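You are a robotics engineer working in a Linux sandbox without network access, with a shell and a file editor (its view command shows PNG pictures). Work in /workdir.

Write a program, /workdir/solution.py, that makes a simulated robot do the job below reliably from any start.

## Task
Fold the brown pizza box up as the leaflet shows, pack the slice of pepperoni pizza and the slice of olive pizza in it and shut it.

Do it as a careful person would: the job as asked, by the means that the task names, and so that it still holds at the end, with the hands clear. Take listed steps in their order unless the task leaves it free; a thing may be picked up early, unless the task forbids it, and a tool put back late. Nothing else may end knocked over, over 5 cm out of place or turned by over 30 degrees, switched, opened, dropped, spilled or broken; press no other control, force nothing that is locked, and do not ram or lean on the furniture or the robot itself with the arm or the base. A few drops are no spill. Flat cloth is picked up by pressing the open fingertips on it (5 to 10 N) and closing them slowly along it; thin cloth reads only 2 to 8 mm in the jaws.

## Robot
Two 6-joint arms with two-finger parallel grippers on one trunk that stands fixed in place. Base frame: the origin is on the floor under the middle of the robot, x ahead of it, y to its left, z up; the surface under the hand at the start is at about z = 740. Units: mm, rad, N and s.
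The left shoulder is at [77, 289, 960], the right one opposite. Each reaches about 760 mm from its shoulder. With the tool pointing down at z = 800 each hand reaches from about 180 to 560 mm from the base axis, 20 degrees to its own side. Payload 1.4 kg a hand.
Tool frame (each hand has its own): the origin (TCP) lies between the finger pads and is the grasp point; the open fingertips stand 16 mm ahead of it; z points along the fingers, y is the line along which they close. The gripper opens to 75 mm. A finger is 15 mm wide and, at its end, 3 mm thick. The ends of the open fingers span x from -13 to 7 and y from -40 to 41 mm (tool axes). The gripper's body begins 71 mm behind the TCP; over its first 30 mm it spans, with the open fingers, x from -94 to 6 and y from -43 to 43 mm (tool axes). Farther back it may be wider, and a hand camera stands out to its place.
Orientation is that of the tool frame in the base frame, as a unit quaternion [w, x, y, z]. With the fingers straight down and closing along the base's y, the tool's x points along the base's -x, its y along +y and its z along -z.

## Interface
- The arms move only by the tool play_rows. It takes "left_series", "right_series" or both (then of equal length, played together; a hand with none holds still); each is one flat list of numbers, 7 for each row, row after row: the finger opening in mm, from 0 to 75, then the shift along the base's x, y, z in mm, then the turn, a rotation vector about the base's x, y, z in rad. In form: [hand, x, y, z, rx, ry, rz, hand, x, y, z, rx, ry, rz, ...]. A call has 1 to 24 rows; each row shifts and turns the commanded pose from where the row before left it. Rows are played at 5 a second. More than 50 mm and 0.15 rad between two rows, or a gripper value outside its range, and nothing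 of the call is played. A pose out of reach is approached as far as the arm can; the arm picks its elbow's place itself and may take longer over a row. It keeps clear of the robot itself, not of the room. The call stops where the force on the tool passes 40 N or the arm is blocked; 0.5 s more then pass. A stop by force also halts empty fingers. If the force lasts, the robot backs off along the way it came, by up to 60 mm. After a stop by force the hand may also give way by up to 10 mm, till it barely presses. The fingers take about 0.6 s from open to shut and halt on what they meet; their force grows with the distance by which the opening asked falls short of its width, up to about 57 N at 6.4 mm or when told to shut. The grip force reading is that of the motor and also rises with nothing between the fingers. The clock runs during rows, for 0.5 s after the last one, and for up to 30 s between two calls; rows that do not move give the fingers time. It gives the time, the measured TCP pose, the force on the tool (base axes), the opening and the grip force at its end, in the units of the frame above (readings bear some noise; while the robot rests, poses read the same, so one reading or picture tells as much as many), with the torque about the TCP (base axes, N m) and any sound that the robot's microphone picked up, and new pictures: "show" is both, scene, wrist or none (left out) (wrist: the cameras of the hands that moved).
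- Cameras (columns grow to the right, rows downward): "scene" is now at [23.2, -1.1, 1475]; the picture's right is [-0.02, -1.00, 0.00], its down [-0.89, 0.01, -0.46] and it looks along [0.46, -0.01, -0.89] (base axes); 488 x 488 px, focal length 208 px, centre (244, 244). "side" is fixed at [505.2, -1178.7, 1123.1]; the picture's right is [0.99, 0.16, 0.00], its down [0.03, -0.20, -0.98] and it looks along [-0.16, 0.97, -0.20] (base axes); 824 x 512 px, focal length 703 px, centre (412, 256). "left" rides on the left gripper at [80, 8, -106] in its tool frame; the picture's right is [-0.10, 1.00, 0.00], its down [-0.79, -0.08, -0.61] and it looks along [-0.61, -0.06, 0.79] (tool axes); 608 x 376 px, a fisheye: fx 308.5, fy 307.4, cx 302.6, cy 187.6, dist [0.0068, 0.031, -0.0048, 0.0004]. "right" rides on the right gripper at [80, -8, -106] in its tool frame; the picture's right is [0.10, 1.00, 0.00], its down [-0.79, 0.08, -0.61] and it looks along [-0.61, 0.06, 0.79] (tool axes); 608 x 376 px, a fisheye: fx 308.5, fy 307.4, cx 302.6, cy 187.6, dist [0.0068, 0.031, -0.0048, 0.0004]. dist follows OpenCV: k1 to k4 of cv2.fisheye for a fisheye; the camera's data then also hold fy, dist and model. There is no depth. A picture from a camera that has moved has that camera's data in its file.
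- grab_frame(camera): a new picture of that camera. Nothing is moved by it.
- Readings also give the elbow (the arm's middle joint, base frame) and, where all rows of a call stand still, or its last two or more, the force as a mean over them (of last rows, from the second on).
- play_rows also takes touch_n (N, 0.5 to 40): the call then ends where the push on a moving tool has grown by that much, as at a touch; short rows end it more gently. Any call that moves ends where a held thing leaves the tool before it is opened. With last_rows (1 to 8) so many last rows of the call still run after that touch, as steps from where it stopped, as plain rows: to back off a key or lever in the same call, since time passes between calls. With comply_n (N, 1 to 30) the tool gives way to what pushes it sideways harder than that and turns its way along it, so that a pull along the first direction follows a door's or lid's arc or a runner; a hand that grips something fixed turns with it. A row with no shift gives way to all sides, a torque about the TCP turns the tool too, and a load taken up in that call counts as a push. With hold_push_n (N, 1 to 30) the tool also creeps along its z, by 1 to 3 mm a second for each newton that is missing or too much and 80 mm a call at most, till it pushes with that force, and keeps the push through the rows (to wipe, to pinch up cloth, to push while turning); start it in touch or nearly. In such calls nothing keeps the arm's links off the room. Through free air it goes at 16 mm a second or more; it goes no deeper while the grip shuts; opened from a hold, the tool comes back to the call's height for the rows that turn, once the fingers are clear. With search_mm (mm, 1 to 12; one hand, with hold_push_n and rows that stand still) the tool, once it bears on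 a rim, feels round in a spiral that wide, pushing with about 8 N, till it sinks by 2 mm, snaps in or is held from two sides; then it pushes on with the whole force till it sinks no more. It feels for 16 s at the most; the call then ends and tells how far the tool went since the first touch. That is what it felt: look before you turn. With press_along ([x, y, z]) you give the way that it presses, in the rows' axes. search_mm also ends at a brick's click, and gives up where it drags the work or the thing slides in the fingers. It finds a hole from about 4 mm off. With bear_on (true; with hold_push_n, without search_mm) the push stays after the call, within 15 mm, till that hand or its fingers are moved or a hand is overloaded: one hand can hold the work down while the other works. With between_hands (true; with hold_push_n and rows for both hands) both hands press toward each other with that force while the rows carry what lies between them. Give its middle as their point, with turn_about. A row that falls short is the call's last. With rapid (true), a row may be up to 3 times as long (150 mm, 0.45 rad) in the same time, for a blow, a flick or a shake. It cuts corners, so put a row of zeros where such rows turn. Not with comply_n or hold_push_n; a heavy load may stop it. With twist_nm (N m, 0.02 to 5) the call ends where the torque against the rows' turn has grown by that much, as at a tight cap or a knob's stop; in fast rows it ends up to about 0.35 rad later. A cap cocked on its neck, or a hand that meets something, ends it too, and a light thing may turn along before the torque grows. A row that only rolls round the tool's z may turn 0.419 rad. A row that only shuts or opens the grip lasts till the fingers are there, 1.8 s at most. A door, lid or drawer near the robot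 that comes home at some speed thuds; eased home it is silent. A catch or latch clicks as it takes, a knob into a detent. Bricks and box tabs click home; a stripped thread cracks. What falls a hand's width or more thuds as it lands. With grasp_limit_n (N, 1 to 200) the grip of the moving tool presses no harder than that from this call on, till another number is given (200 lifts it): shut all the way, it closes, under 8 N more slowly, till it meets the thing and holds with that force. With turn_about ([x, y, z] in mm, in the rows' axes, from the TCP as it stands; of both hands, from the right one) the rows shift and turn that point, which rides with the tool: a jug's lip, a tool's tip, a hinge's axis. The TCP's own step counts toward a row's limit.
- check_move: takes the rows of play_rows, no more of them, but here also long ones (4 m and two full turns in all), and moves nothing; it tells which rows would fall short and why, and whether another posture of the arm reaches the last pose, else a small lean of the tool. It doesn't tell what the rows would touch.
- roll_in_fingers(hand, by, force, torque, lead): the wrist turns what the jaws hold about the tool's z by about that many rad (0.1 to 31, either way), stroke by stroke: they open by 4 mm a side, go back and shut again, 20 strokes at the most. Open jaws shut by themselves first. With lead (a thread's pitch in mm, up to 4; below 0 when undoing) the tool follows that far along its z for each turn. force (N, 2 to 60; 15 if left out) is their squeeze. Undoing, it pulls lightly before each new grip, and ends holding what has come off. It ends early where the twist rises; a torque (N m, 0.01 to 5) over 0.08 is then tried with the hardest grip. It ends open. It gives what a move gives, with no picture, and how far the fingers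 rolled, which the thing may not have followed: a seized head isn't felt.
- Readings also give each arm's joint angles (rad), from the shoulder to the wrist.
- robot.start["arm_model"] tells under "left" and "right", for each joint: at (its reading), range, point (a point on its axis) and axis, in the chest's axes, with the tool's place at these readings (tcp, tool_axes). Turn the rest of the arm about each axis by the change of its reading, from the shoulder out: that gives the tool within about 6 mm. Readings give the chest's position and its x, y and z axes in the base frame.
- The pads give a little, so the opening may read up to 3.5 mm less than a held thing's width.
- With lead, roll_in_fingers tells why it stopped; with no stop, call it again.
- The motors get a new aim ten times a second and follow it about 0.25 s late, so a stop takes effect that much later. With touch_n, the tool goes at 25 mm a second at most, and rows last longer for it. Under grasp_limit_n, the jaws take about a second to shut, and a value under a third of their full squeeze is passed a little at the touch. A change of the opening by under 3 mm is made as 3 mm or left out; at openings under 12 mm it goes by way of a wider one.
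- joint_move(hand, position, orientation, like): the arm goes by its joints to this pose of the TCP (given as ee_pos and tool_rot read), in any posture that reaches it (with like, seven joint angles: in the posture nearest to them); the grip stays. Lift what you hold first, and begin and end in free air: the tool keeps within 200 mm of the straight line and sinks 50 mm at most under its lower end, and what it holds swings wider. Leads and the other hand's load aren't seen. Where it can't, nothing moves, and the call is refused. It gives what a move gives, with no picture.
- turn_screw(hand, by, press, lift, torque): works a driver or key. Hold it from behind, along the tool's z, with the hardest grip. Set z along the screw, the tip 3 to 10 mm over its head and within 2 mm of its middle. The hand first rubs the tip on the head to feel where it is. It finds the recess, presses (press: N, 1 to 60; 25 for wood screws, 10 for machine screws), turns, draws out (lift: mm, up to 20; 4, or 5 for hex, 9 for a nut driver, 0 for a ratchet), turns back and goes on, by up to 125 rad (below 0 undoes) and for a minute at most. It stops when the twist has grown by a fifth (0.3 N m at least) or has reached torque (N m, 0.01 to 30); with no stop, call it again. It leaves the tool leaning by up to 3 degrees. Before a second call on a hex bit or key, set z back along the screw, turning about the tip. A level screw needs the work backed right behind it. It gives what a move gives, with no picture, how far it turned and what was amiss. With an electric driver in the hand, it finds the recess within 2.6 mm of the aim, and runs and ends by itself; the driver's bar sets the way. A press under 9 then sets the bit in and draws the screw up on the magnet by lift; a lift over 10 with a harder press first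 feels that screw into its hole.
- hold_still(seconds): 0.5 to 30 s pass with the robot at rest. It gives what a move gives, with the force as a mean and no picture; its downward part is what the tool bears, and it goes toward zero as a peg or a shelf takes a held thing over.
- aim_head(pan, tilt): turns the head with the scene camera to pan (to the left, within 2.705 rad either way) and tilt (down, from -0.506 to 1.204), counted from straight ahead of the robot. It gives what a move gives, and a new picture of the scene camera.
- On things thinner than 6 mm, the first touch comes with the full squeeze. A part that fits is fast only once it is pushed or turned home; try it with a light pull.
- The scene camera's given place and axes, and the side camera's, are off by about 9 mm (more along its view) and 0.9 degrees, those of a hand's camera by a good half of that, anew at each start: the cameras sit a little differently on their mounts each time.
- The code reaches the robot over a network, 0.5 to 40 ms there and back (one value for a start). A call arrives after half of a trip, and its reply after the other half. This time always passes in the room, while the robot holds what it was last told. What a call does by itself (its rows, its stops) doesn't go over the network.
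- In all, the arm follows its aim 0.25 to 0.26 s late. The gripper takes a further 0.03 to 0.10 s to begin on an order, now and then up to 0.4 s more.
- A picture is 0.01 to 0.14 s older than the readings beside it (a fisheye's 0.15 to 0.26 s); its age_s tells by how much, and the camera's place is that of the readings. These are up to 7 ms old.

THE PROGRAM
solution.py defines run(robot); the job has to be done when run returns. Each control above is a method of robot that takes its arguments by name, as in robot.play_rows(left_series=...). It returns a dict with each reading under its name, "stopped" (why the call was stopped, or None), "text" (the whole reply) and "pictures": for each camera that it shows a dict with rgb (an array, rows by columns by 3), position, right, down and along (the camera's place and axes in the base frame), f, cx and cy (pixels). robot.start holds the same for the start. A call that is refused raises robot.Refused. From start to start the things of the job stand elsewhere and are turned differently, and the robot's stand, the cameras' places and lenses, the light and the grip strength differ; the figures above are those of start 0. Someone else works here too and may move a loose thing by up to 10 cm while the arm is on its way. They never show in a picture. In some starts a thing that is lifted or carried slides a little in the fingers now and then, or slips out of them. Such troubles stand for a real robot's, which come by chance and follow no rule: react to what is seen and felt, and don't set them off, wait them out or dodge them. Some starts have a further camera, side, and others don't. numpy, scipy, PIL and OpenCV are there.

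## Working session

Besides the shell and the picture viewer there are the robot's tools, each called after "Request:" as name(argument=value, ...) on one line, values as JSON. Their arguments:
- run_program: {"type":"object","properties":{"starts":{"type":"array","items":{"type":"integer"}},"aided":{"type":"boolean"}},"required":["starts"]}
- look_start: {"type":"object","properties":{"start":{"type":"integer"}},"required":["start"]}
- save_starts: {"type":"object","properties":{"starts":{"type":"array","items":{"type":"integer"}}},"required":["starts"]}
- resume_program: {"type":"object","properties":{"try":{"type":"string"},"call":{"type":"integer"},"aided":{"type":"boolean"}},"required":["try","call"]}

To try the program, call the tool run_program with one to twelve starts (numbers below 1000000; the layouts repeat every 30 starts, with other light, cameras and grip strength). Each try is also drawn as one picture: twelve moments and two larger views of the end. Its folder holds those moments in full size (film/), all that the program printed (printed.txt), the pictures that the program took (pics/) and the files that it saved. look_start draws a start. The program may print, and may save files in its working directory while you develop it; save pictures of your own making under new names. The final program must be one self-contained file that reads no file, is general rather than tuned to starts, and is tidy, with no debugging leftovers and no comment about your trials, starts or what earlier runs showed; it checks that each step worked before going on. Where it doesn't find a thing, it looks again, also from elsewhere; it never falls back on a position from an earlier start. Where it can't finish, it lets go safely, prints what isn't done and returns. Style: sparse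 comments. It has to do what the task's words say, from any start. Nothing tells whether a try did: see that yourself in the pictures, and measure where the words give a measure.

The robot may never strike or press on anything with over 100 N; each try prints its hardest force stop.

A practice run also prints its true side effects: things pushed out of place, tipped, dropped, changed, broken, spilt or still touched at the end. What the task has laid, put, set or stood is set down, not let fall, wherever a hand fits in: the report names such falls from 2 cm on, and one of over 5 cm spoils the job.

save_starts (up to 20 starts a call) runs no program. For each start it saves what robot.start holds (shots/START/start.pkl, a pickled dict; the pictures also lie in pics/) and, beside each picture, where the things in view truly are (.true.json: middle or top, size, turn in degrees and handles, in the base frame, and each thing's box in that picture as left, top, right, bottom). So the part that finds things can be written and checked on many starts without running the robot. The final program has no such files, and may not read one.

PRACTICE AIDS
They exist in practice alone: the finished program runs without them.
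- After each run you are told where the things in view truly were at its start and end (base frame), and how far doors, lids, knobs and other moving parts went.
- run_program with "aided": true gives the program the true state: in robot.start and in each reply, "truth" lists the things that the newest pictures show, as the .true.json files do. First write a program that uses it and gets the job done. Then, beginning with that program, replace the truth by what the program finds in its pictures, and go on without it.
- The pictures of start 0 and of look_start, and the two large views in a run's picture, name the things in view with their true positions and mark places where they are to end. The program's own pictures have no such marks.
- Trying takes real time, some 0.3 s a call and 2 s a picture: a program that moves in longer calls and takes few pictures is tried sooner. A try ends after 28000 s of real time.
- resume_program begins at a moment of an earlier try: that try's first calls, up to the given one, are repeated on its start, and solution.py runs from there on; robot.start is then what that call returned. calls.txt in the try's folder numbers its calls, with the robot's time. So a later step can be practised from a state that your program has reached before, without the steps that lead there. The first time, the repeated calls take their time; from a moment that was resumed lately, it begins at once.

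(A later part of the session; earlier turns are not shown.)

```bash
cd /workdir && for f in n1 n2 n3 n4 n5; do echo "== $f"; cat exp/$f.py | cut -c1-200; done | head -170; ls runs | grep -E "^11[0-6]_" | tr '\n' ' '
```

```text
== n1
def at_slice(job,kind,places):
    grips=Server.ways()
    marks={arm:job.planner.rate(arm,grips,places[kind])[0] for arm in job.arms.values()}
    arm=job.hand_for(places[kind]);way=grips[marks[arm].argmax()];place=places[kind];floor=12
    job.park(job.other(arm))
    for _ in range(3):
        try:
            job.visit(arm,way.hover(floor),place)
            place=job.spot_slices(arm,[kind],place,100)[kind]
            for height in (32,18):
                job.move(arm,way.pose(floor+height,65),place,step=10);job.settle(arm,2);place=job.sight(arm,kind,place,floor)
            break
        except Failed: job.let_go()
    job.move(arm,way.pose(floor+2,65),place,step=4);job.settle(arm)
    return arm,way,place
== n2
def exp(job):
    job.achieve(4,job.survey)
    places=job.find_slices()
    for kind in places:
        arm,way,place=at_slice(job,kind,places)
        for i in range(8):
            o=f'T {kind[0]} f{way.grip[0]:.0f}'
            if kind=='pepperoni':
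                asked=(62 if way.grip[0] else 57)-i*0.39
                arm.grip(asked);job.play(grasp_limit_n=200)
                for _ in range(9):
                    asked-=3.1;arm.grip(asked,1);job.play()
                    o+=f' {asked:.1f}:{arm.width:.1f}/{arm.squeeze:.1f}'
                    if arm.squeeze>2.2 and abs(arm.width-asked)<1.2 or asked<(45 if way.grip[0] else 41): break
            else:
                limit=(1,1,1,2,2,2,2.6,2.6)[i];o+=f' l{limit}'
                arm.grip(65-i*0.4);job.play(grasp_limit_n=200)
                for _ in range(12):
                    b=arm.width;arm.grip(0,1);t=job.robot.clock;job.play(grasp_limit_n=limit)
                    o+=f' {job.robot.clock-t:.1f}s:{arm.width:.1f}/{arm.squeeze:.1f}'
                    if abs(b-arm.width)<0.5: break
                arm.grip(0,1);job.play(grasp_limit_n=4);o+=f' l4 {arm.width:.1f}/{arm.squeeze:.1f}'
            for _ in range(2):
                arm.wait(5);job.play();o+=f' > {arm.width:.1f}/{arm.squeeze:.1f}'
            print(o)
        arm.grip(65);job.move(arm,way.pose(90,65),place,step=10);job.play()
== n3
def exp(job):
    job.achieve(4,job.survey)
    places=job.find_slices()
    for kind in places:
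        arm,way,place=at_slice(job,kind,places);o=f'T {kind[0]} f{way.grip[0]:.0f}'
        try:
          for i in range(24):
            if i%8==7: arm.grip(65);job.move(arm,way.pose(60,65),place,step=10);job.play(grasp_limit_n=200);arm,way,place=at_slice(job,kind,places)
            if NEW:
                arm.grip((58 if way.grip[0] else 53)-i%8*0.39);job.play(grasp_limit_n=200)
                while arm.squeeze<2.8 and arm.opening>30:
                    arm.grip(arm.opening-3.1,1);job.play()
            else:
                arm.grip(65-i%8*0.4);job.play(grasp_limit_n=200);job.clench(arm,4)
            arm.wait(2);job.play();o+=f' {arm.width:.0f}/{arm.squeeze:.1f}'
        finally: print(o)
        arm.grip(65);job.move(arm,way.pose(90,65),place,step=10);job.play()
== n4
def squash(job,arm,kind,place):
    v=job.picture(arm.side);place=best_place(slice_score(v,kind,12,76,0.9),place+grid(*[np.arange(-12,13,3)]*2,rad([-8,0,8])),vec(1.5,1.5,.05))[0]
    m,s=np.array([(best_place(slice_score(v,kind,12,76,s),place[None],vec(1.5,1.5,.05))[1],s) for s in np.arange(0.7,1.09,0.03)]).T
    i=int(np.clip(m.argmax(),2,len(m)-3));c=np.polyfit(s[i-2:i+3],m[i-2:i+3],2);return -c[1]/2/c[0]
def exp(job):
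    job.achieve(4,job.survey)
    places=job.find_slices()
    for kind in places:
        arm,way,place=at_slice(job,kind,places)
        for i in range(N):
            arm.grip(65);job.play(grasp_limit_n=200)
            if i%len(V)==0:
                job.move(arm,way.pose(30,65),place,step=10);job.settle(arm,2)
                try: place=job.sight(arm,kind,place,12)
                except Failed: job.let_go();places[kind]=place;arm,way,place=at_slice(job,kind,places)
                print(f'T {kind[0]} f{way.grip[0]:.0f} free {squash(job,arm,kind,place):.3f}')
                job.move(arm,way.pose(14,65),place,step=4);job.settle(arm)
            limit,floor,rows=V[(i+i//len(V))%len(V)];floor=floor and (51.5 if way.grip[0] else 45.5)-floor
            arm.grip(62-i*0.77%3);job.play();n=job.robot.n
            if rows: arm.grip(floor,rows);job.play(grasp_limit_n=limit)
            else: job.clench(arm,limit)
            o=f'{arm.width:.1f} {arm.squeeze:.1f} {job.robot.n-n}'
            arm.wait(4);job.play()
            print(f'V {kind[0]} {way.grip[0]:.0f} {limit} {floor:.1f} {rows} {o} {arm.width:.1f} {arm.squeeze:.1f} {squash(job,arm,kind,place):.3f}')
        arm.grip(65);job.move(arm,way.pose(90,65),place,step=10);job.play()
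== n5
def exp(job):
    job.achieve(4,job.survey)
    places=job.find_slices()
    for kind in places:
        arm,way,place=at_slice(job,kind,places);g=way.grip;o=''
        job.move(arm,way.pose(50,65),place,step=10)
        for i in range(N):
          try:
            way=Server(*g);job.take(arm,way,kind,place);job.play();place=arm.load[1];a=f' {arm.width:.0f}/{job.robot.last[arm.side+"_grip_force"]:.1f}'
            for d in (-60,60): arm.shift(vec(0,d,0),step=30)
            job.play();t=job.robot.T.get(f'slice of {kind} pizza',{});o+=a+f't{t.get("tilt")}'
            job.lay(arm,way,place);job.play(grasp_limit_n=200)
          except Failed as e:
            o+=' FAIL';job.let_go();places[kind]=place;arm,way,place=at_slice(job,kind,places);job.move(arm,way.pose(50,65),place,step=10)
        print('T',kind[0],g,o)
110_start223 110_start232 111_start223 112_start223 112_start232 113_start111 113_start223 113_start227 113_start230 114_start223 114_start227 115_start215 115_start223 115_start227 115_start232 116_start211 116_start220 116_start229 116_start233 
```

```bash
cd /workdir && grep -h "^T " runs/111_*/log.txt runs/112_start223/log.txt | cut -c1-260 | head -36; echo; grep -h "^T " runs/113_*/log.txt | cut -c1-260; cat runs/130*/log.txt runs/128*/log.txt 2>/dev/null | head -12 | cut -c1-200
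```

```text
T p f180 58.9:58.0/0.1 55.8:55.0/0.0 52.7:52.0/0.0 49.6:49.2/0.3 46.5:45.6/2.7 > 45.6/2.1 > 45.6/2.5
T p f180 58.5:58.4/0.1 55.4:55.6/0.0 52.3:52.4/0.0 49.2:50.2/1.6 46.1:45.4/3.7 > 45.4/2.8 > 45.4/3.5
T p f180 58.1:58.4/0.0 55.0:55.4/0.0 51.9:52.4/0.0 48.8:48.6/1.4 45.7:45.2/3.4 > 45.2/3.7 > 45.2/4.1
T p f180 57.7:57.2/0.0 54.6:54.2/0.1 51.5:51.4/0.1 48.4:47.8/2.4 > 47.8/2.3 > 47.8/2.3
T p f180 57.3:57.8/0.0 54.2:53.8/0.1 51.1:50.8/0.7 48.0:47.4/2.8 > 47.4/2.3 > 47.4/2.4
T p f180 56.9:57.4/0.0 53.8:53.4/0.1 50.7:50.6/0.8 47.6:47.2/2.5 > 47.2/2.8 > 47.2/2.7
T p f180 56.6:56.2/0.1 53.5:53.2/0.2 50.4:49.6/1.7 47.3:47.2/3.3 > 47.2/4.0 > 47.2/3.4
T p f180 56.2:56.2/0.0 53.1:52.8/0.6 50.0:49.2/2.3 > 49.2/2.7 > 49.2/3.0
T o f0 l1 5.5s:42.4/2.2 0.7s:42.4/1.8 l4 35.6/4.1 > 35.4/3.2 > 35.4/3.4

T p f0 40/5.1 42/2.7 36/8.3 35/7.8 29/13.2 34/2.8 32/3.5
T p f180 45/3.4 45/2.8 44/3.5 44/3.0 44/5.0 46/4.1 46/4.2 42/2.6 41/3.6 42/3.7 41/5.4 42/4.3 43/3.2 43/3.7 43/4.5 42/4.1 44/3.1 39/2.4 39/3.4 38/4.2 35/3.3 34/4.3 34/4.3
T p f0 40/3.9 40/4.0 40/3.9 40/5.5 41/3.0 41/4.1 41/3.6 41/0.4 37/4.8 38/5.4 39/2.6 39/3.4 39/3.7 39/3.9 38/4.4 34/5.8 35/4.7 34/5.6 34/6.7 36/3.8 36/4.4 36/2.9 35/4.7 32/3.9
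T o f180 46/3.9 44/5.6 47/3.6 47/3.5 47/3.8 50/0.3 46/4.2 43/3.8 43/4.7 44/2.9 45/2.9 44/4.2 44/4.1 43/5.9 46/3.5 43/3.2 43/4.4 44/3.3 45/3.2 44/3.7 46/2.6 44/5.6 46/3.9 43/3.3
T p f180 37/1.9 30/1.5 30/1.2 28/0.2 28/0.0 28/0.0 28/0.1 52/4.4 54/3.0 53/2.6 55/1.7 51/3.1 53/2.9 52/4.3 53/3.4 52/3.5 50/4.2 52/3.0 53/2.6 54/2.4 52/4.9 52/4.7 45/14.9 52/3.6
T o f0 26/10.3 26/7.9 27/1.2 27/1.8 30/0.3 29/0.2 29/0.1 27/3.2 29/2.0 28/0.3 28/0.9 27/0.7 30/0.7 30/0.0 29/0.3 29/3.2 28/2.7 28/1.2 26/3.1 26/3.3 30/0.4 30/0.6 29/0.4 29/0.5
1 5.5s:75.0 6.1s:74.7 6.1s:74.7 6.5s:75.0 7.5s:75.0
1.3 5.3s:74.7 5.9s:75.0 6.3s:75.0 6.5s:75.0 7.5s:74.5
1.7 5.4s:75.0 6.1s:75.0 6.3s:75.0 6.7s:74.5 7.4s:75.0
2.4 5.5s:74.5 5.8s:74.7 6.1s:75.0 6.6s:75.0 7.3s:74.7
3.1 5.4s:75.0 5.9s:74.7 6.1s:74.5 6.5s:74.5 7.4s:74.7
3.8 5.5s:75.0 5.7s:74.5 6.3s:75.0 6.5s:74.5 7.3s:74.7
short 1 5.1s:0.0 5.9s:0.0 6.6s:0.0 7.3s:0.0 8.0s:0.0 8.8s:0.0 9.5s:0.0 10.2s:0.0
short 1.7 5.1s:0.0 5.9s:0.0 6.6s:0.0 7.3s:0.0 8.1s:0.0 8.8s:0.0 9.5s:0.0 10.2s:0.0
short 2.4 5.2s:0.0 5.9s:0.0 6.6s:0.0 7.4s:0.0 8.1s:0.0 8.8s:0.0 9.5s:0.0 10.2s:0.0
```

```bash
cd /workdir && grep -h "^[TV] " runs/114_start223/log.txt | cut -c1-100 | head -70
```

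```text
T p f180 free 0.964
V p 180 4 0.0 0 43.4 4.4 2 43.4 4.0 0.853
V p 180 2 0.0 16 44.0 3.4 1 44.0 3.4 0.860
V p 180 1.3 0.0 16 48.4 1.3 1 48.4 0.6 0.935
V p 180 4 46.5 16 46.8 2.0 4 46.8 2.0 0.892
T p f180 free 0.949
V p 180 2 0.0 16 43.2 3.8 1 43.2 3.6 0.842
V p 180 1.3 0.0 16 44.0 4.0 1 44.0 3.4 0.850
V p 180 4 46.5 16 45.0 3.6 4 45.0 3.0 0.861
V p 180 4 0.0 0 45.2 2.8 2 45.2 3.4 0.854
T p f180 free 0.947
V p 180 1.3 0.0 16 46.4 1.1 1 46.4 1.1 0.907
V p 180 4 46.5 16 46.8 0.9 1 46.8 0.6 0.909
V p 180 4 0.0 0 42.8 3.9 2 42.8 3.3 0.837
V p 180 2 0.0 16 43.6 4.0 1 43.6 3.7 0.840
T p f180 free 0.946
V p 180 4 46.5 16 45.8 1.1 4 45.8 1.1 0.900
V p 180 4 0.0 0 43.2 3.2 2 43.2 3.0 0.838
V p 180 2 0.0 16 44.8 2.1 1 44.8 1.6 0.863
V p 180 1.3 0.0 16 43.8 3.1 1 43.8 3.9 0.844
T p f180 free 0.948
V p 180 4 0.0 0 42.2 5.0 2 42.2 4.9 0.822
V p 180 2 0.0 16 45.8 2.1 1 45.8 3.1 0.878
V p 180 1.3 0.0 16 45.2 2.8 1 45.2 2.2 0.859
V p 180 4 46.5 16 47.0 2.1 4 47.0 1.7 0.874
T o f0 free 0.982
V o 0 4 0.0 0 38.8 5.8 3 38.8 5.8 0.846
V o 0 2 0.0 16 40.8 3.5 1 40.8 3.6 0.882
V o 0 1.3 0.0 16 42.2 3.0 1 42.2 2.7 0.909
V o 0 4 40.5 16 41.6 2.9 1 41.6 2.8 0.892
T o f0 free 0.985
V o 0 2 0.0 16 39.6 4.0 1 39.6 4.3 0.864
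V o 0 1.3 0.0 16 42.8 0.8 1 42.8 1.4 0.934
V o 0 4 40.5 16 39.6 4.2 4 39.4 4.1 0.861
V o 0 4 0.0 0 41.2 2.8 2 41.2 3.1 0.892
T o f0 free 0.986
V o 0 1.3 0.0 16 44.4 0.8 1 44.4 1.0 0.951
V o 0 4 40.5 16 40.6 3.5 4 40.6 3.4 0.871
V o 0 4 0.0 0 38.6 6.3 2 38.6 6.8 0.824
V o 0 2 0.0 16 40.4 4.9 1 40.4 5.0 0.852
T o f0 free 0.991
V o 0 4 40.5 16 39.8 4.1 4 39.8 4.2 0.856
V o 0 4 0.0 0 39.8 4.2 2 39.8 3.8 0.858
V o 0 2 0.0 16 41.6 2.9 1 41.6 3.0 0.883
V o 0 1.3 0.0 16 43.8 1.0 1 43.8 1.1 0.922
T o f0 free 0.979
V o 0 4 0.0 0 39.2 6.1 2 39.2 5.2 0.842
V o 0 2 0.0 16 43.6 1.3 1 43.6 1.5 0.930
V o 0 1.3 0.0 16 45.0 1.0 1 45.0 1.1 0.952
V o 0 4 40.5 16 40.6 2.2 4 40.6 2.3 0.849
```

```bash
cd /workdir && grep -l "29/13.2" runs/113_*/log.txt; d=$(dirname $(grep -l "29/13.2" runs/113_*/log.txt)); ls $d; wc -l $d/calls.txt $d/log.txt; tail -70 $d/calls.txt | cut -c1-170; tail -20 $d/log.txt | cut -c1-200
```

```text
runs/113_start111/log.txt
calls.txt
film
film.png
log.txt
pics
printed.txt
solution.py
v
  158 runs/113_start111/calls.txt
  142 runs/113_start111/log.txt
  300 total
89 146.1 s joint_move
90 146.8 s joint_move
91 148.9 s play_rows
92 149.7 s play_rows
93 150.5 s joint_move
94 151.2 s joint_move
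95 153.3 s play_rows
96 154.2 s play_rows
97 155.2 s play_rows
98 156.5 s play_rows
99 157.8 s play_rows
100 158.5 s play_rows
101 159.2 s play_rows
102 160.0 s play_rows
103 160.8 s joint_move
104 161.5 s joint_move
105 163.6 s play_rows
106 164.5 s play_rows
107 165.2 s joint_move
108 165.9 s joint_move
109 168.1 s play_rows
110 169.0 s play_rows
111 170.3 s play_rows
112 171.1 s play_rows
113 172.3 s play_rows
114 173.5 s play_rows
115 174.4 s play_rows
116 175.7 s joint_move
117 177.0 s joint_move
118 179.1 s play_rows
119 180.4 s play_rows
120 181.2 s joint_move
121 181.9 s joint_move
122 184.0 s play_rows
123 185.0 s play_rows
124 186.4 s joint_move
125 187.6 s joint_move
126 190.2 s play_rows
127 191.1 s play_rows
128 191.8 s joint_move
129 192.5 s joint_move
130 194.7 s play_rows
131 195.6 s play_rows
132 196.9 s play_rows
133 198.2 s play_rows
134 199.4 s play_rows
135 200.6 s play_rows
136 201.9 s play_rows
137 202.6 s play_rows
138 203.5 s play_rows
139 204.8 s play_rows
140 206.1 s play_rows
141 206.8 s play_rows
142 208.1 s play_rows
143 208.8 s play_rows
144 209.8 s play_rows
145 210.5 s joint_move
146 211.2 s joint_move
147 213.4 s play_rows
148 214.1 s play_rows
149 215.6 s joint_move
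150 216.9 s joint_move
151 219.0 s play_rows
152 220.0 s play_rows
153 222.3 s play_rows
154 223.4 s play_rows
155 224.3 s play_rows
156 224.3 s grab_frame
157 228.3 s play_rows
158 228.4 s grab_frame
    140 exp:2941 r[ 9. -346. 13.] lag[0.7 2.1 3.4] w47.8 g0.0 F[-0. -0. 1.] |  496 246 741 -15.0 0
    141 exp:2941 r[ 9. -346. 13.] lag[-0.1 1.7 2.9] w44.9 g0.0 F[-1. -0. 1.] |  496 246 741 -15.0 0
    142 exp:2941 r[ 9. -346. 13.] lag[0.7 2.1 3.4] w41.8 g0.0 F[-1. -0. 1.] |  496 246 741 -15.0 0
    143 exp:2941 r[ 8. -345. 13.] lag[0.7 0.9 3. ] w37.7 g0.1 F[-0. -0. 1.] |  496 246 741 -15.0 0
! 144 stopped in row 1 (right hand): the held thing left the tool; the commanded pose is now the measured one
    144 exp:2941 r[ 9. -346. 13.] lag[0.7 2.1 3.4] w35.0 g1.1 F[-0. -1. 1.] |  496 246 741 -15.0 0
    147 exp:2941 l[-315. 161. 229.] lag[1.9 2. 1.2] w75.0 g0.1 F[1. 1. 0.] r[ 9. -345. 13.] lag[0.7 0.9 3. ] w35.0 g0.8 F[-1. 0. 1.] |  496 246 741 -15.0 0
! 148 stopped in row 1 (right hand): the held thing left the tool; the commanded pose is now the measured one
    148 exp:2941 r[ 9. -346. 13.] lag[0.4 1.9 2.9] w32.0 g0.0 F[-0. -1. 2.] |  496 246 741 -15.0 0
    151 exp:2941 l[-315. 161. 229.] lag[1.9 2. 1.2] w75.0 g0.1 F[ 0. 1. -0.] r[ 8. -346. 13.] lag[0.8 1.5 2.9] w32.5 g3.8 F[-1. -0. 2.] |  496 246 741 -15.0 0
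    152 exp:2944 r[ 8. -346. 13.] lag[0.8 1.5 2.9] w32.5 g3.5 F[-0. -0. 1.] |  496 246 741 -15.0 0
    153 exp:2937 r[ 11. -345. 63.] lag[-1.4 0.5 -0.5] w65.5 g0.1 F[-0. -0. -0.] |  496 246 741 -15.0 0
    154 travel:1237 r[ 9. -359. 82.] lag[-1.1 -1.8 -0.9] w70.6 g0.0 F[ 2. 2. -1.] |  496 246 741 -15.0 0
    155 spot_slices:2415 r[ 9. -361. 81.] lag[-0.2 0.2 -0.5] w70.6 g0.1 F[ 1. 2. -0.] |  496 246 741 -15.0 0
  S156 pepperoni [422.5 -79.2 154.6] 0.62 [-2.2  2.7 -3.9]
  S156 pepperoni [422.2 -79.  155.1] 0.62 [-2.5  2.8 -3.4]
T p f0 40/5.1 42/2.7 36/8.3 35/7.8 29/13.2 34/2.8 32/3.5
END 156 KeyError('pepperoni') ['exp:2937', 'at_slice:2923']
    157 travel:1237 r[ -68. -769. 235.] lag[ 0.7 0.6 -1.5] w70.6 g0.0 F[ 1. -0. 1.] |  496 246 741 -15.0 0
FINAL back=-0 lid=0 flap=0 s-=0 fe-=-0 be-=0 w-=0
```

```bash
cd /workdir && sed -n 95,176p src/d_rig.py; grep -n "def grip" -A14 src/b_arm.py; grep -n "squeeze" src/*.py; sed -n 1,200p dev/harness.py | cut -c1-220 | head -90
```

```text
            short = "".join(f"{key} {reply[key]}" for key in reply if "out of reach" in key)
            why = reply["stopped"] or short
            if why:
                row = self.row_to_resume(why)
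                for arm in self.arms.values():
                    rest = moving.get(arm, [])[row - 1:] or [(arm.q_told, arm.opening)]
                    self.take_up(arm, arm.q)
                    if arm.adrift and short and row:
                        self.take_up(arm, rest[0][0])
                    arm.resume(rest)
                if not row:
                    for arm in self.arms.values():
                        arm.forget_plan()
                    raise Failed(why)
        for arm in self.arms.values():
            if arm.adrift and not (arm.push.any() or arm.aside.any()):
                self.take_up(arm, arm.q_told)

    def row_to_resume(self, why):
        """The row from which a call can go on, or 0; a hand too near the robot steps aside."""
        loose = re.search(r"row (\d+).*held thing left", why)
        if loose and not (self.left.load or self.right.load):
            return int(loose[1])
        near = re.search(
            r"(left|right) hand out of reach.*?row (\d+): the arm would meet the (\w+)", why)
        if near and norm(self.arms[near[1]].aside) < 15:
            arm = self.arms[near[1]]
            arm.aside = arm.aside + 6 * (arm.sign * Y if near[3] == "other" else X)
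            return int(near[2])
        return 0

    def take_up(self, arm, q):
        """After a stop, tell the arm a pose outright, so that its aim is known again."""
        arm.q_told, arm.adrift = np.clip(q, arm.chain.low + 0.03, arm.chain.high - 0.03), True
        p, r = arm.told = arm.chain.pose(arm.q_told)
        with suppress(self.robot.Refused):
            self.read(self.robot.joint_move(
                hand=arm.side, position=(p - TIP * r[:, 2]).tolist(),
                like=np.insert(arm.q, 2, 0).tolist(),
                orientation=np.roll(Rotation.from_matrix(r).as_quat(), 1).tolist()))
            arm.adrift = False

    def read(self, reply):
        for arm in self.arms.values():
            arm.read(reply)
        self.clicks += str(reply.get("heard")).count("click")
        return reply

    def settle(self, arm, within=1.5):
        self.play()
        for _ in range(3):
            if norm(arm.lag()) < within:
                break
            arm.trim()
            arm.wait(1)
            self.play()

    def insist(self, *arms):
        """Push a little harder where the card holds the fingers back."""
        self.play()
        for _ in range(2):
            if max(norm(arm.lag()) for arm in arms) < 3:
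                break
            for arm in arms:
                force = np.clip(arm.push[:3] + arm.lag() * vec(0.17, 0.17, 0.35), -7, 7)
                arm.line(push=np.r_[force, arm.push[3:]])
                arm.wait(1)
            self.play()

    def clench(self, arm, force=200):
        """Shut the fingers till they meet something or each other."""
        for _ in range(8):
            before = arm.width
            arm.grip(0, 4)
            self.play(grasp_limit_n=force)
            if arm.width < 3.5 or abs(arm.width - before) < 1:
                break

    def nip(self, arm, force=2.4):
        """Shut the fingers on something soft, in one unbroken call."""
        arm.grip(0, 16)
        self.play(grasp_limit_n=force)
122:    def grip(self, opening, rows=3):
123-        self.opening = opening
124-        self.wait(rows)
125-
126-    def wait(self, rows):
127-        self.rows += [(self.last_aim(), self.opening)] * rows
128-
129-    def trim(self):
130-        """Learn from what the joints still lack, and plan a row that takes it up."""
131-        error, band = self.q_plan - self.q, self.dead_band(self.q)
132-        self.trail += np.array([self.drift > 0.9, self.drift < -0.9]) * error * self.drift
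133-        self.trail = np.clip(self.trail, -0.4 * band, 0.6 * band)
134-        self.drift = np.where(np.abs(error) > 0.003, np.sign(error), self.drift)
135-        self.add_aim(self.q_plan + self.lead(self.q_plan))
136-
src/b_arm.py:31:        self.width, self.force, self.squeeze = (
src/g_job.py:720:            if arm.squeeze > 2.7:
import pickle,time,os,builtins,traceback
from scipy.optimize import least_squares
np.set_printoptions(precision=1,suppress=True,linewidth=200)
def print(*a,**k):
    with open('log.txt','a') as f: builtins.print(*a,file=f)
TN={'front':'front wall','top':'wall top','inner':'inner wall','back':'back wall','lid':'lid','flap':'lid flap'}
for _s,_n in((1,'right'),(-1,'left')):
    TN.update({('side',_s):_n+' side',('front ear',_s):_n+' front ear',('back ear',_s):_n+' back ear',('wing',_s):_n+' lid wing'})
def short(n): return n if isinstance(n,str) else ''.join(w[0] for w in n[0].split())+('+' if n[1]>0 else '-')
class Abort(Exception): pass
class Spy:
    KNOWN=('stopped','text','clock','truth','pictures','taken','chest','head pan','left_','right_','left joints allow','right joints allow','stops so far')
    def __init__(s,robot,n=0):
        s.r=robot;s.start=robot.start;s.Refused=robot.Refused;s.n=n;s.A={};s.job=None;s.played=None,n;s.note(robot.start)
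    def note(s,r):
        s.clock=r.get('clock',0);s.last=r;s.T={t['name']:t for t in r.get('truth',[])}
        s.live={h:s.T['brown pizza box '+TN[h]]['now'] for h in HINGES if 'brown pizza box '+TN[h] in s.T}
        ch={h:v for h,v in s.live.items() if abs(v-s.A.get(h,0))>1.5};s.A.update(ch);return ch
    def place(s):
        b=s.T.get('brown pizza box')
        if not b: return None
        a=[(np.array(s.T['brown pizza box '+TN[h]]['pivot'][:2]),PANELS[h][1][:2]) for h in('front','back',('side',1),('side',-1)) if h in s.live]+[(np.array(b['centre'][:2]),np.zeros(2))]
        return least_squares(lambda x:np.r_[np.concatenate([x[:2]+turn(Z,x[2])[:2,:2]@q-p for p,q in a]),deg(x[2])-b['yaw']],[*b['centre'][:2],rad(b['yaw'])]).x
    def __getattr__(s,name):
        f=getattr(s.r,name)
        def g(**kw):
            try: r=f(**kw)
            except s.Refused as e:
                print('! refused',name,e);raise
            s.n+=1;ch=s.note(r)
            if name=='play_rows': s.played=r,s.n
            if r.get('stopped'): print(f'! {s.n}',r['stopped'][:110])
            for k in r:
                if not k.startswith(s.KNOWN): print(f'! {s.n}',k,str(r[k])[:120])
            if name=='play_rows' and s.job:
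                st=[x for x in traceback.extract_stack()[:-1] if x.name not in('play','slice_picture','settle','visit','look','glance','viewpoint','insist','still_picture','box_picture')][-1];b=s.T.get('brown pizza box',
                for a in s.job.arms.values():
                    a.read(r)
                    if a.side+'_series' in kw: o+=f" {a.side[0]}{np.round((a.pose()[0]-vec(*s.job.box.x[:2],741.4))@B)} lag{a.lag()@B} w{a.width} g{r.get(a.side+'_grip_force')} F{np.round(vec(*r.get(a.side+'_mean force',
                print(f'    {s.n} {st.name}:{st.lineno}{re.sub(r"  +"," ",o)} |',' '.join(f'{short(h)}={v:.0f}' for h,v in ch.items()) if st.name not in('seat_tabs',) else ' '.join(f'{s.live.get(h,-1):.1f}' for h in(*FRO
            if STRICT and ('held thing' not in (r.get('stopped') or 'held thing') or any('out of reach' in k for k in r)): raise Abort('stop')
            return r
        return g
class Dev(Job):
    offset=None
    def play(s,**k):
        while FINE and traceback.extract_stack()[-2].name==FINE and any(len(a.rows)>2 for a in s.arms.values()):
            rest={a:a.rows[2:] for a in s.arms.values()}
            for a in rest: del a.rows[2:]
            super().play(**k)
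            for a in rest: a.rows=rest[a]
        super().play(**k)
        if FAILAT and s.robot.n>=FAILAT[0]:
            del FAILAT[0]
            for a in s.arms.values(): s.take_up(a,a.q);a.forget_plan()
            raise Failed('injected')
    def picture(s,camera):
        v=super().picture(camera);r=s.robot;os.makedirs('v',exist_ok=True);pic=dict(r.last['pictures'][camera]);cv2.imwrite(f'v/{r.n:04d}_{camera}.jpg',pic.pop('rgb')[...,::-1],[1,97,cv2.IMWRITE_JPEG_SAMPLING_FACTOR,0x11
        v.rec=dict(n=r.n,cam=camera,pic=pic,x=s.box.x.copy(),cov=s.box.cov.astype('f8'),arms={k:(a.q,a.drift,a.width) for k,a in s.arms.items()},live=r.live,A=dict(r.A),place=r.place(),offset=s.offset,board=s.board,T={k:
        pickle.dump(v.rec,open(f'v/{r.n:04d}.pkl','wb'));return v
    def track(s,view,hinges=(),held=False):
        view.rec.update(hinges=hinges,held=held,fixed=set(s.box.fixed));pickle.dump(view.rec,open(f'v/{view.rec["n"]:04d}.pkl','wb'))
        w=s.box.locate(view,hinges,held);ok=w>0.3;r=s.robot;o=f'  L{r.n} {view.name[0]} {"ok" if ok else "NO"}{w:.2f}';t=r.place();bad=False
        if t is not None and s.offset is not None:
            e=(s.box.place-t-s.offset)*vec(1,1,57.3);o+=f' e{e}'
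            if np.abs(e*vec(1,1,2)).max()>7:
                bad=True
                if RESCUE: s.box.adopt(np.r_[t+s.offset,s.box.folds,view.rec['x'][17:]],s.box.cov)
        for h,v in r.live.items():
            d=s.box.angle(h)-v
            if h in hinges or abs(d)>4: o+=f' {short(h)}={v:.0f}{d:+.0f}'
            if abs(d)>4:
                bad|=abs(d)>9
                if RESCUE: s.box.expect(h,v,1.5)
        print(o,'BAD' if bad else '');return ok or RESCUE
    def outcome(s,arm):
        hoped=s.outcomes[0];real=s.box.recognise;r=s.robot
        def spied(view,states,h):
            view.rec.update(states=states,fixed=set(s.box.fixed));pickle.dump(view.rec,open(f'v/{view.rec["n"]:04d}.pkl','wb'))
            st=real(view,states,h);t=r.place()
            print(f'  L{r.n} recognise',None if st is None else states.index(st),'' if t is None or s.offset is None else (s.box.place-t-s.offset)*vec(1,1,57.3),*[f'{short(h)}={s.box.angle(h):.0f}/{r.A.get(h,0):.0f}' for
        s.box.recognise=spied
        try: return super().outcome(arm)
        finally: del s.box.recognise
    def seat_tabs(s,arm,way):
        s.extra=(arm.side,vars(way));save(s,7.5);super().seat_tabs(arm,way)
    def ferry(s,arm,way,end):
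        super().ferry(arm,way,end)
        if DROP:
            d=DROP.pop(0)
```

```bash
cd /workdir && awk '$1>=55 && $1<=131 || ($1=="!" && $2>=55 && $2<=131)' runs/113_start111/log.txt | sed -E 's/l\[[^w]*w75.0 g[0-9.]+ F\[[^]]*\]//; s/r\[[^w]*w/w/; s/F\[.*//; s/stopped in row 1 \(right hand\): the//; s/the tool;.*//; s/exp:29//' | tr -s ' ' | tr '\n' ';' | fold -w 220; sed -n 70,96p src/d_rig.py
```

```text
 56 at_slice:2925 w63.9 g0.1 ; 57 at_slice:2925 w63.9 g0.0 ; 58 at_slice:2925 w63.9 g0.1 ; 59 sight:2478 w63.9 g0.1 ; 61 at_slice:2928 w63.9 g0.0 ; 62 at_slice:2928 w63.9 g0.0 ; 63 at_slice:2928 w63.9 g0.1 ; 64 at_slice:
2928 w63.9 g0.0 ; 65 39 w53.0 g0.0 ; 66 41 w50.0 g0.2 ; 67 41 w46.9 g0.1 ;! 68 held thing left ; 68 41 w42.3 g2.4 ; 71 41 w42.2 g2.6 ;! 72 held thing left ; 72 41 w40.1 g4.4 ; 75 41 w40.1 g5.0 ; 76 44 w40.1 g5.1 ; 77 39 
w52.2 g0.0 ; 78 41 w49.1 g0.0 ; 79 41 w46.2 g0.0 ;! 80 held thing left ; 80 41 w42.7 g2.5 ; 83 41 w42.7 g2.8 ; 84 44 w42.5 g2.7 ; 85 39 w52.5 g0.1 ; 86 41 w49.5 g0.0 ; 87 41 w46.6 g0.1 ;! 88 held thing left ; 88 41 w42.8
 g1.5 ; 91 41 w42.8 g1.9 ;! 92 held thing left ; 92 41 w39.4 g0.2 ; 95 41 w39.8 g2.2 ; 96 41 w35.5 g9.0 ; 97 44 w35.5 g8.3 ; 98 39 w51.5 g0.0 ; 99 41 w48.5 g0.1 ; 100 41 w45.6 g0.1 ; 101 41 w42.7 g0.6 ;! 102 held thing l
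eft ; 102 41 w38.9 g2.3 ; 105 41 w39.8 g1.5 ;! 106 held thing left ; 106 41 w35.2 g7.3 ; 109 41 w35.2 g7.9 ; 110 44 w35.2 g7.8 ; 111 39 w51.2 g0.1 ; 112 41 w48.3 g0.1 ; 113 41 w45.2 g0.2 ; 114 41 w42.2 g0.1 ;! 115 held t
hing left ; 115 41 w39.4 g0.0 ; 118 41 w39.4 g1.2 ;! 119 held thing left ; 119 41 w34.9 g4.2 ; 122 41 w36.4 g2.3 ;! 123 held thing left ; 123 41 w27.5 g23.4 ; 126 41 w33.3 g1.3 ;! 127 held thing left ; 127 41 w28.7 g13.0
 ; 130 41 w28.9 g13.6 ; 131 44 w28.9 g13.2 ;        for spread in (0.1, 0.25, 0.5, 0.8):
            stray = self.random.normal(0, spread, (120, 6)) * self.random.random((120, 1)) ** 0.5
            stray[0] = 0
            via = np.clip((start + goal) / 2 + stray, arm.chain.low + 0.25, arm.chain.high - 0.25)
            ways = np.concatenate([start + (via - start)[:, None] * share,
                                   via[:, None] + (goal - via)[:, None] * share], 1)
            clear = (self.room(arm, ways) >= allowed).all(1)
            if clear.any():
                best = via[np.where(clear, norm(stray, axis=1), np.inf).argmin()]
                for a, b in ((start, best), (best, goal)):
                    count = int(np.abs(b - a).max() / 0.1) + 1
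                    for t in np.arange(1, count + 1) / count:
                        arm.add(a + (b - a) * t)
                return
        raise Failed(f"there is no clear way for the {arm.side} arm")

    def play(self, **options):
        while any(arm.rows for arm in self.arms.values()):
            moving = {arm: list(arm.rows) for arm in self.arms.values() if arm.rows}
            count = min(24, max(len(rows) for rows in moving.values()))
            series = {arm.side + "_series": arm.series(count) for arm in moving}
            try:
                reply = self.read(self.robot.play_rows(**series, **options))
            except self.robot.Refused as refusal:
                reply = {"stopped": str(refusal)}
            short = "".join(f"{key} {reply[key]}" for key in reply if "out of reach" in key)
            why = reply["stopped"] or short
```

```bash
cd /workdir && grep -h "^[TV] " runs/114_start227/log.txt | cut -c1-100 | head -60 | paste - - | column -t -s$'\t'; grep -h "^T " runs/125_*/log.txt | cut -c1-110 | head -90
```

```text
T p 180.0 8.0 0.0 1.7:46.8/3.4 2.4:46.8/3.2 y8 end 46.8/3.6 t0
T p 180.0 8.0 0.0 1.7:48.0/0.8 2.4:45.9/2.6 3.1:45.9/2.4 3.8:45.9/2.8 y5 end 45.9/2.5 t2
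T p 180.0 8.0 0.0 1.7:47.2/1.8 2.4:47.2/1.7 3.1:42.4/6.8 y8 end 42.4/6.4 t2
T p 180.0 8.0 0.0 1.7:48.7/1.5 2.4:44.9/3.7 y6 end 44.9/4.7 t0
T p 180.0 8.0 0.0 1.7:49.3/1.5 2.4:43.7/6.5 y10 end 43.7/6.7 t4
T p 180.0 8.0 0.0 1.7:48.2/1.2 2.4:44.1/4.6 y7 end 44.1/3.9 t0
T o 0.0 8.0 0.0 1.7:37.1/5.9 2.4:37.5/6.6 y10 end 36.8/2.5 t3
T o 0.0 8.0 0.0 1.7:37.9/3.8 2.4:37.9/3.5 y7 end 37.9/4.0 t1
T o 0.0 8.0 0.0 1.7:41.7/3.0 2.4:41.7/3.2 y11 end 41.7/3.0 t0
T o 0.0 8.0 0.0 1.7:36.1/5.9 2.4:36.1/6.3 y7 end 36.1/6.2 t0
T o 0.0 8.0 0.0 1.7:36.8/6.2 2.4:37.0/6.2 y9 end 37.0/6.2 t0
T o 0.0 8.0 0.0 1.7:42.3/0.7 2.4:38.2/4.8 y8 end 38.2/4.3 t1
T p 0.0 8.0 0.0 1.7:42.2/1.4 2.4:38.4/4.8 y8 end 38.4/5.2 t1
T p 0.0 8.0 0.0 1.7:39.9/3.3 2.4:39.9/3.8 y10 end 39.9/4.0 t1
T p 0.0 8.0 0.0 1.7:42.2/1.6 2.4:42.2/1.3 3.1:37.2/7.1 y5 end 37.2/6.8 t1
T p 0.0 8.0 0.0 1.7:39.9/2.6 2.4:39.9/3.1 y8 end 39.9/2.7 t0
T p 0.0 8.0 0.0 1.7:43.3/0.7 2.4:39.1/5.1 y10 end 39.1/5.1 t1
T p 0.0 8.0 0.0 1.7:41.8/2.8 2.4:41.8/2.4 3.1:41.8/2.6 3.8:41.8/2.3 y10 end 41.8/2.5 t1
T o 180.0 8.0 0.0 1.7:49.0/1.0 2.4:44.8/5.2 y8 end 44.8/4.9 t0
T o 180.0 8.0 0.0 1.7:48.3/2.1 2.4:44.1/5.1 y7 end 44.1/5.5 t1
T o 180.0 8.0 0.0 1.7:48.6/2.0 2.4:48.3/1.5 3.1:44.1/5.2 y10 end 44.1/4.7 t1
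T o 180.0 8.0 0.0 1.7:48.6/1.1 2.4:44.1/4.5 y5 end 44.1/4.6 t1
T o 180.0 8.0 0.0 1.7:44.1/4.9 2.4:44.1/4.8 y6 end 44.1/4.8 t0
T o 180.0 8.0 0.0 1.7:48.3/1.3 2.4:44.1/4.4 y6 end 44.1/4.2 t0
T p 0.0 8.0 0.0 1.7:41.7/1.6 2.4:41.7/1.9 3.1:41.7/2.1 3.8:37.8/5.8 y8 end 37.8/6.2 t2
T p 0.0 8.0 0.0 1.7:42.2/1.3 2.4:38.1/5.0 y10 end 38.1/4.4 t1
T p 0.0 8.0 0.0 1.7:42.6/1.6 2.4:38.2/3.6 y8 end 38.2/3.2 t0
T p 0.0 8.0 0.0 1.7:38.5/3.7 2.4:38.5/4.2 y9 end 38.5/3.7 t1
T p 0.0 8.0 0.0 1.7:38.7/3.2 2.4:38.7/3.5 y9 end 38.7/3.7 t0
T p 0.0 8.0 0.0 1.7:42.2/1.0 2.4:38.1/5.1 y11 end 38.1/5.0 t1
T o 180.0 8.0 0.0 1.7:46.7/4.0 2.4:46.5/2.8 y8 end 46.5/3.2 t0
T o 180.0 8.0 0.0 1.7:46.9/3.4 2.4:46.9/3.7 y9 end 46.9/3.3 t1
T o 180.0 8.0 0.0 1.7:46.5/4.7 2.4:46.5/4.4 y10 end 46.5/4.5 t0
T o 180.0 8.0 0.0 1.7:48.8/1.3 2.4:44.6/4.1 y9 end 44.6/4.0 t0
T o 180.0 8.0 0.0 1.7:47.1/2.9 2.4:47.1/3.0 y7 end 47.1/3.2 t0
T o 180.0 8.0 0.0 1.7:49.9/3.0 2.4:44.7/3.5 y10 end 44.7/3.0 t0
T p 180.0 8.0 0.0 1.7:48.6/2.0 2.4:44.2/3.7 y10 end 44.2/3.8 t1
T p 180.0 8.0 0.0 1.7:44.2/4.4 2.4:44.2/4.2 y5 end 44.2/4.0 t2
T p 180.0 8.0 0.0 1.7:48.6/2.1 2.4:44.5/3.7 y8 end 44.5/4.7 t2
T p 180.0 8.0 0.0 1.7:46.4/3.7 2.4:46.4/4.0 y10 end 46.4/4.1 t1
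T p 180.0 8.0 0.0 1.7:48.0/1.6 2.4:48.0/1.3 3.1:44.2/3.4 FAIL the slice hangs loose 2.4:44.2/2.6
T p 180.0 8.0 0.0 1.7:48.3/0.6 2.4:44.5/3.7 y4 end 44.5/3.3 t1
T o 0.0 8.0 0.0 1.7:43.8/1.2 2.4:39.7/5.1 y10 end 39.7/5.4 t2
T o 0.0 8.0 0.0 1.7:38.1/4.9 2.4:38.1/4.8 y6 end 36.8/1.5 t4
T o 0.0 8.0 0.0 1.7:42.2/0.7 2.4:38.4/5.6 y7 end 38.4/4.9 t0
T o 0.0 8.0 0.0 1.7:42.9/2.1 2.4:42.9/1.7 3.1:39.0/6.0 y8 end 39.0/6.1 t2
T o 0.0 8.0 0.0 1.7:38.7/5.1 2.4:38.7/4.6 y9 end 38.7/4.9 t1
T o 0.0 8.0 0.0 1.7:41.9/1.9 2.4:41.9/1.9 3.1:38.1/7.0 y8 end 38.1/6.3 t1
T pepperoni out of reach
T o 0.0 8.0 0.0 1.7:42.4/1.9 2.4:42.4/1.7 3.1:38.2/6.3 y6 end 38.2/6.6 t1
T o 0.0 8.0 0.0 1.7:42.4/1.8 2.4:39.0/4.8 y10 end 39.0/4.8 t0
T o 0.0 8.0 0.0 1.7:38.5/5.5 2.4:38.5/5.7 y10 end 38.5/5.9 t0
T o 0.0 8.0 0.0 1.7:38.2/6.0 2.4:38.2/5.8 y11 end 38.2/6.8 t1
T o 0.0 8.0 0.0 1.7:39.8/3.7 2.4:39.8/3.8 y11 end 39.8/3.9 t0
T o 0.0 8.0 0.0 1.7:42.1/1.8 2.4:42.1/1.6 3.1:38.2/6.0 y7 end 38.2/6.0 t1
T p 180.0 16.0 4.0 1.7:51.1/1.2 2.4:46.4/1.9 3.1:46.4/2.7 3.8:0.0/0.0 FAIL the fingers missed the
T p 180.0 16.0 4.0 1.7:49.0/1.3 2.4:43.6/6.2 FAIL the slice hangs loose 2.4:43.6/6.2
T p 180.0 24.0 4.0 1.7:51.1/1.6 2.4:47.2/4.8 y9 end 47.2/5.1 t2
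T p 180.0 24.0 8.0 1.7:49.0/2.7 2.4:49.0/2.2 3.1:49.0/2.3 3.8:49.0/2.7 FAIL stopped in row 5 (righ 2.4:0.0/0.8
T p 180.0 24.0 4.0 1.7:46.8/4.2 2.4:46.8/3.8 y9 end 46.8/4.0 t1
T p 0.0 -16.0 0.0 1.7:46.1/1.5 2.4:41.8/6.3 y15 end 41.8/6.4 t4
T olive out of reach
T p 180.0 8.0 0.0 1.7:44.2/6.4 2.4:44.2/6.4 y8 end 44.2/6.0 t0
T p 180.0 8.0 0.0 1.7:47.9/2.9 2.4:47.9/2.7 3.1:47.9/2.4 3.8:47.9/2.8 y8 end 47.9/2.2 t0
T p 180.0 8.0 0.0 1.7:50.2/1.4 2.4:44.9/6.6 FAIL the slice hangs loose 2.4:45.2/6.3
T p 180.0 8.0 0.0 1.7:48.5/2.2 2.4:48.5/1.5 3.1:44.6/4.1 y12 end 44.6/3.6 t1
T p 180.0 8.0 0.0 1.7:48.2/2.7 2.4:48.2/2.5 3.1:48.2/2.6 3.8:48.2/2.6 y10 end 48.2/2.2 t1
T p 180.0 8.0 0.0 1.7:48.5/1.5 2.4:48.5/1.6 3.1:44.6/4.0 y11 end 44.6/4.2 t1
T o 0.0 8.0 0.0 FAIL the slice has moved
T o 0.0 8.0 0.0 1.7:42.6/1.9 2.4:42.6/1.7 3.1:42.6/1.9 3.8:38.9/5.6 y6 end 38.9/6.5 t0
T o 0.0 0.0 0.0 1.7:45.2/1.5 2.4:41.6/4.9 y13 end 41.6/5.3 t0
T o 0.0 8.0 0.0 1.7:42.2/3.3 2.4:42.2/3.1 y9 end 42.2/3.3 t1
T o 0.0 8.0 0.0 1.7:42.2/3.8 2.4:42.2/3.5 y10 end 42.2/3.4 t1
T o 0.0 8.0 0.0 1.7:40.9/5.2 2.4:40.9/5.9 y11 end 40.9/6.1 t0
T p 180.0 8.0 0.0 1.7:46.8/4.0 2.4:46.8/3.6 y9 end 46.8/3.5 t1
T p 180.0 8.0 0.0 1.7:50.3/2.5 2.4:50.3/1.9 3.1:50.3/2.5 3.8:46.1/5.4 FAIL the slice hangs loose 2.4:46.1/5.5
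T p 180.0 8.0 0.0 1.7:51.5/1.7 2.4:47.1/4.8 FAIL the slice hangs loose 2.4:47.1/4.3
T p 180.0 8.0 0.0 1.7:51.4/2.0 2.4:46.9/4.7 FAIL the slice hangs loose 2.4:46.9/4.4
T p 180.0 8.0 0.0 1.7:47.3/4.3 2.4:47.3/4.6 y11 end 47.3/4.2 t1
T p 180.0 8.0 0.0 1.7:51.6/1.4 2.4:47.3/3.6 FAIL the slice hangs loose 2.4:47.3/3.8
T o 0.0 8.0 0.0 1.7:38.4/3.8 2.4:38.4/3.4 y8 end 38.4/3.7 t1
T o 0.0 8.0 0.0 1.7:38.4/3.8 2.4:38.4/3.3 y7 end 38.4/3.7 t1
T o 0.0 8.0 0.0 1.7:46.4/1.6 2.4:39.3/3.4 y8 end 39.3/3.1 t1
T o 0.0 8.0 0.0 1.7:43.4/1.3 2.4:36.4/7.4 y7 end 36.4/6.7 t1
T o 0.0 8.0 0.0 1.7:42.6/1.4 2.4:37.4/6.0 y8 end 37.4/6.5 t1
T o 0.0 8.0 0.0 1.7:40.8/1.5 2.4:37.1/4.8 y7 end 36.9/5.0 t0bash: column: command not found
```

```bash
cd /workdir && ls runs | grep -E "^1(25|28|3[0-3])_" | tr '\n' ' '; echo; for d in runs/125_* runs/126_* runs/134_* runs/121_*; do echo -n "$(basename $d) maxg="; grep -oE " g[0-9.]+" $d/log.txt | tr -d ' g' | sort -n | tail -1; done | tr '\n' ' '; echo; cat runs/135_start317/printed.txt | head; cat runs/127_start298/printed.txt | head
```

```text
125_start253 125_start254 125_start257 125_start264 125_start267 125_start272 125_start274 125_start275 128_start289 
125_start253 maxg=7.0 125_start254 maxg=7.7 125_start257 maxg=6.3 125_start264 maxg=7.0 125_start267 maxg=7.4 125_start272 maxg=7.4 125_start274 maxg=6.8 125_start275 maxg=7.4 126_start276 maxg=44.9 126_start277 maxg=39.7 126_start278 maxg=50.3 126_start279 maxg=46.5 126_start280 maxg=46.8 126_start281 maxg=52.8 126_start282 maxg=45.9 126_start283 maxg=40.7 126_start284 maxg=44.5 126_start285 maxg=44.4 126_start286 maxg=40.7 126_start287 maxg=45.1 134_start308 maxg=49.9 134_start630 maxg=44.2 134_start632 maxg=53.3 134_start638 maxg=50.8 121_start252 maxg=45.7 121_start253 maxg=52.1 121_start254 maxg=44.5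 121_start255 maxg=42.2 121_start256 maxg=52.1 121_start257 maxg=45.1 121_start258 maxg=50.2 121_start259 maxg=45.9 121_start260 maxg=39.2 121_start261 maxg=52.1 121_start262 maxg=51.2 121_start263 maxg=45.5 
Trouble: the slice hangs loose
The box is folded, packed and shut.
Trouble: the slice has moved
The box is folded, packed and shut.
```

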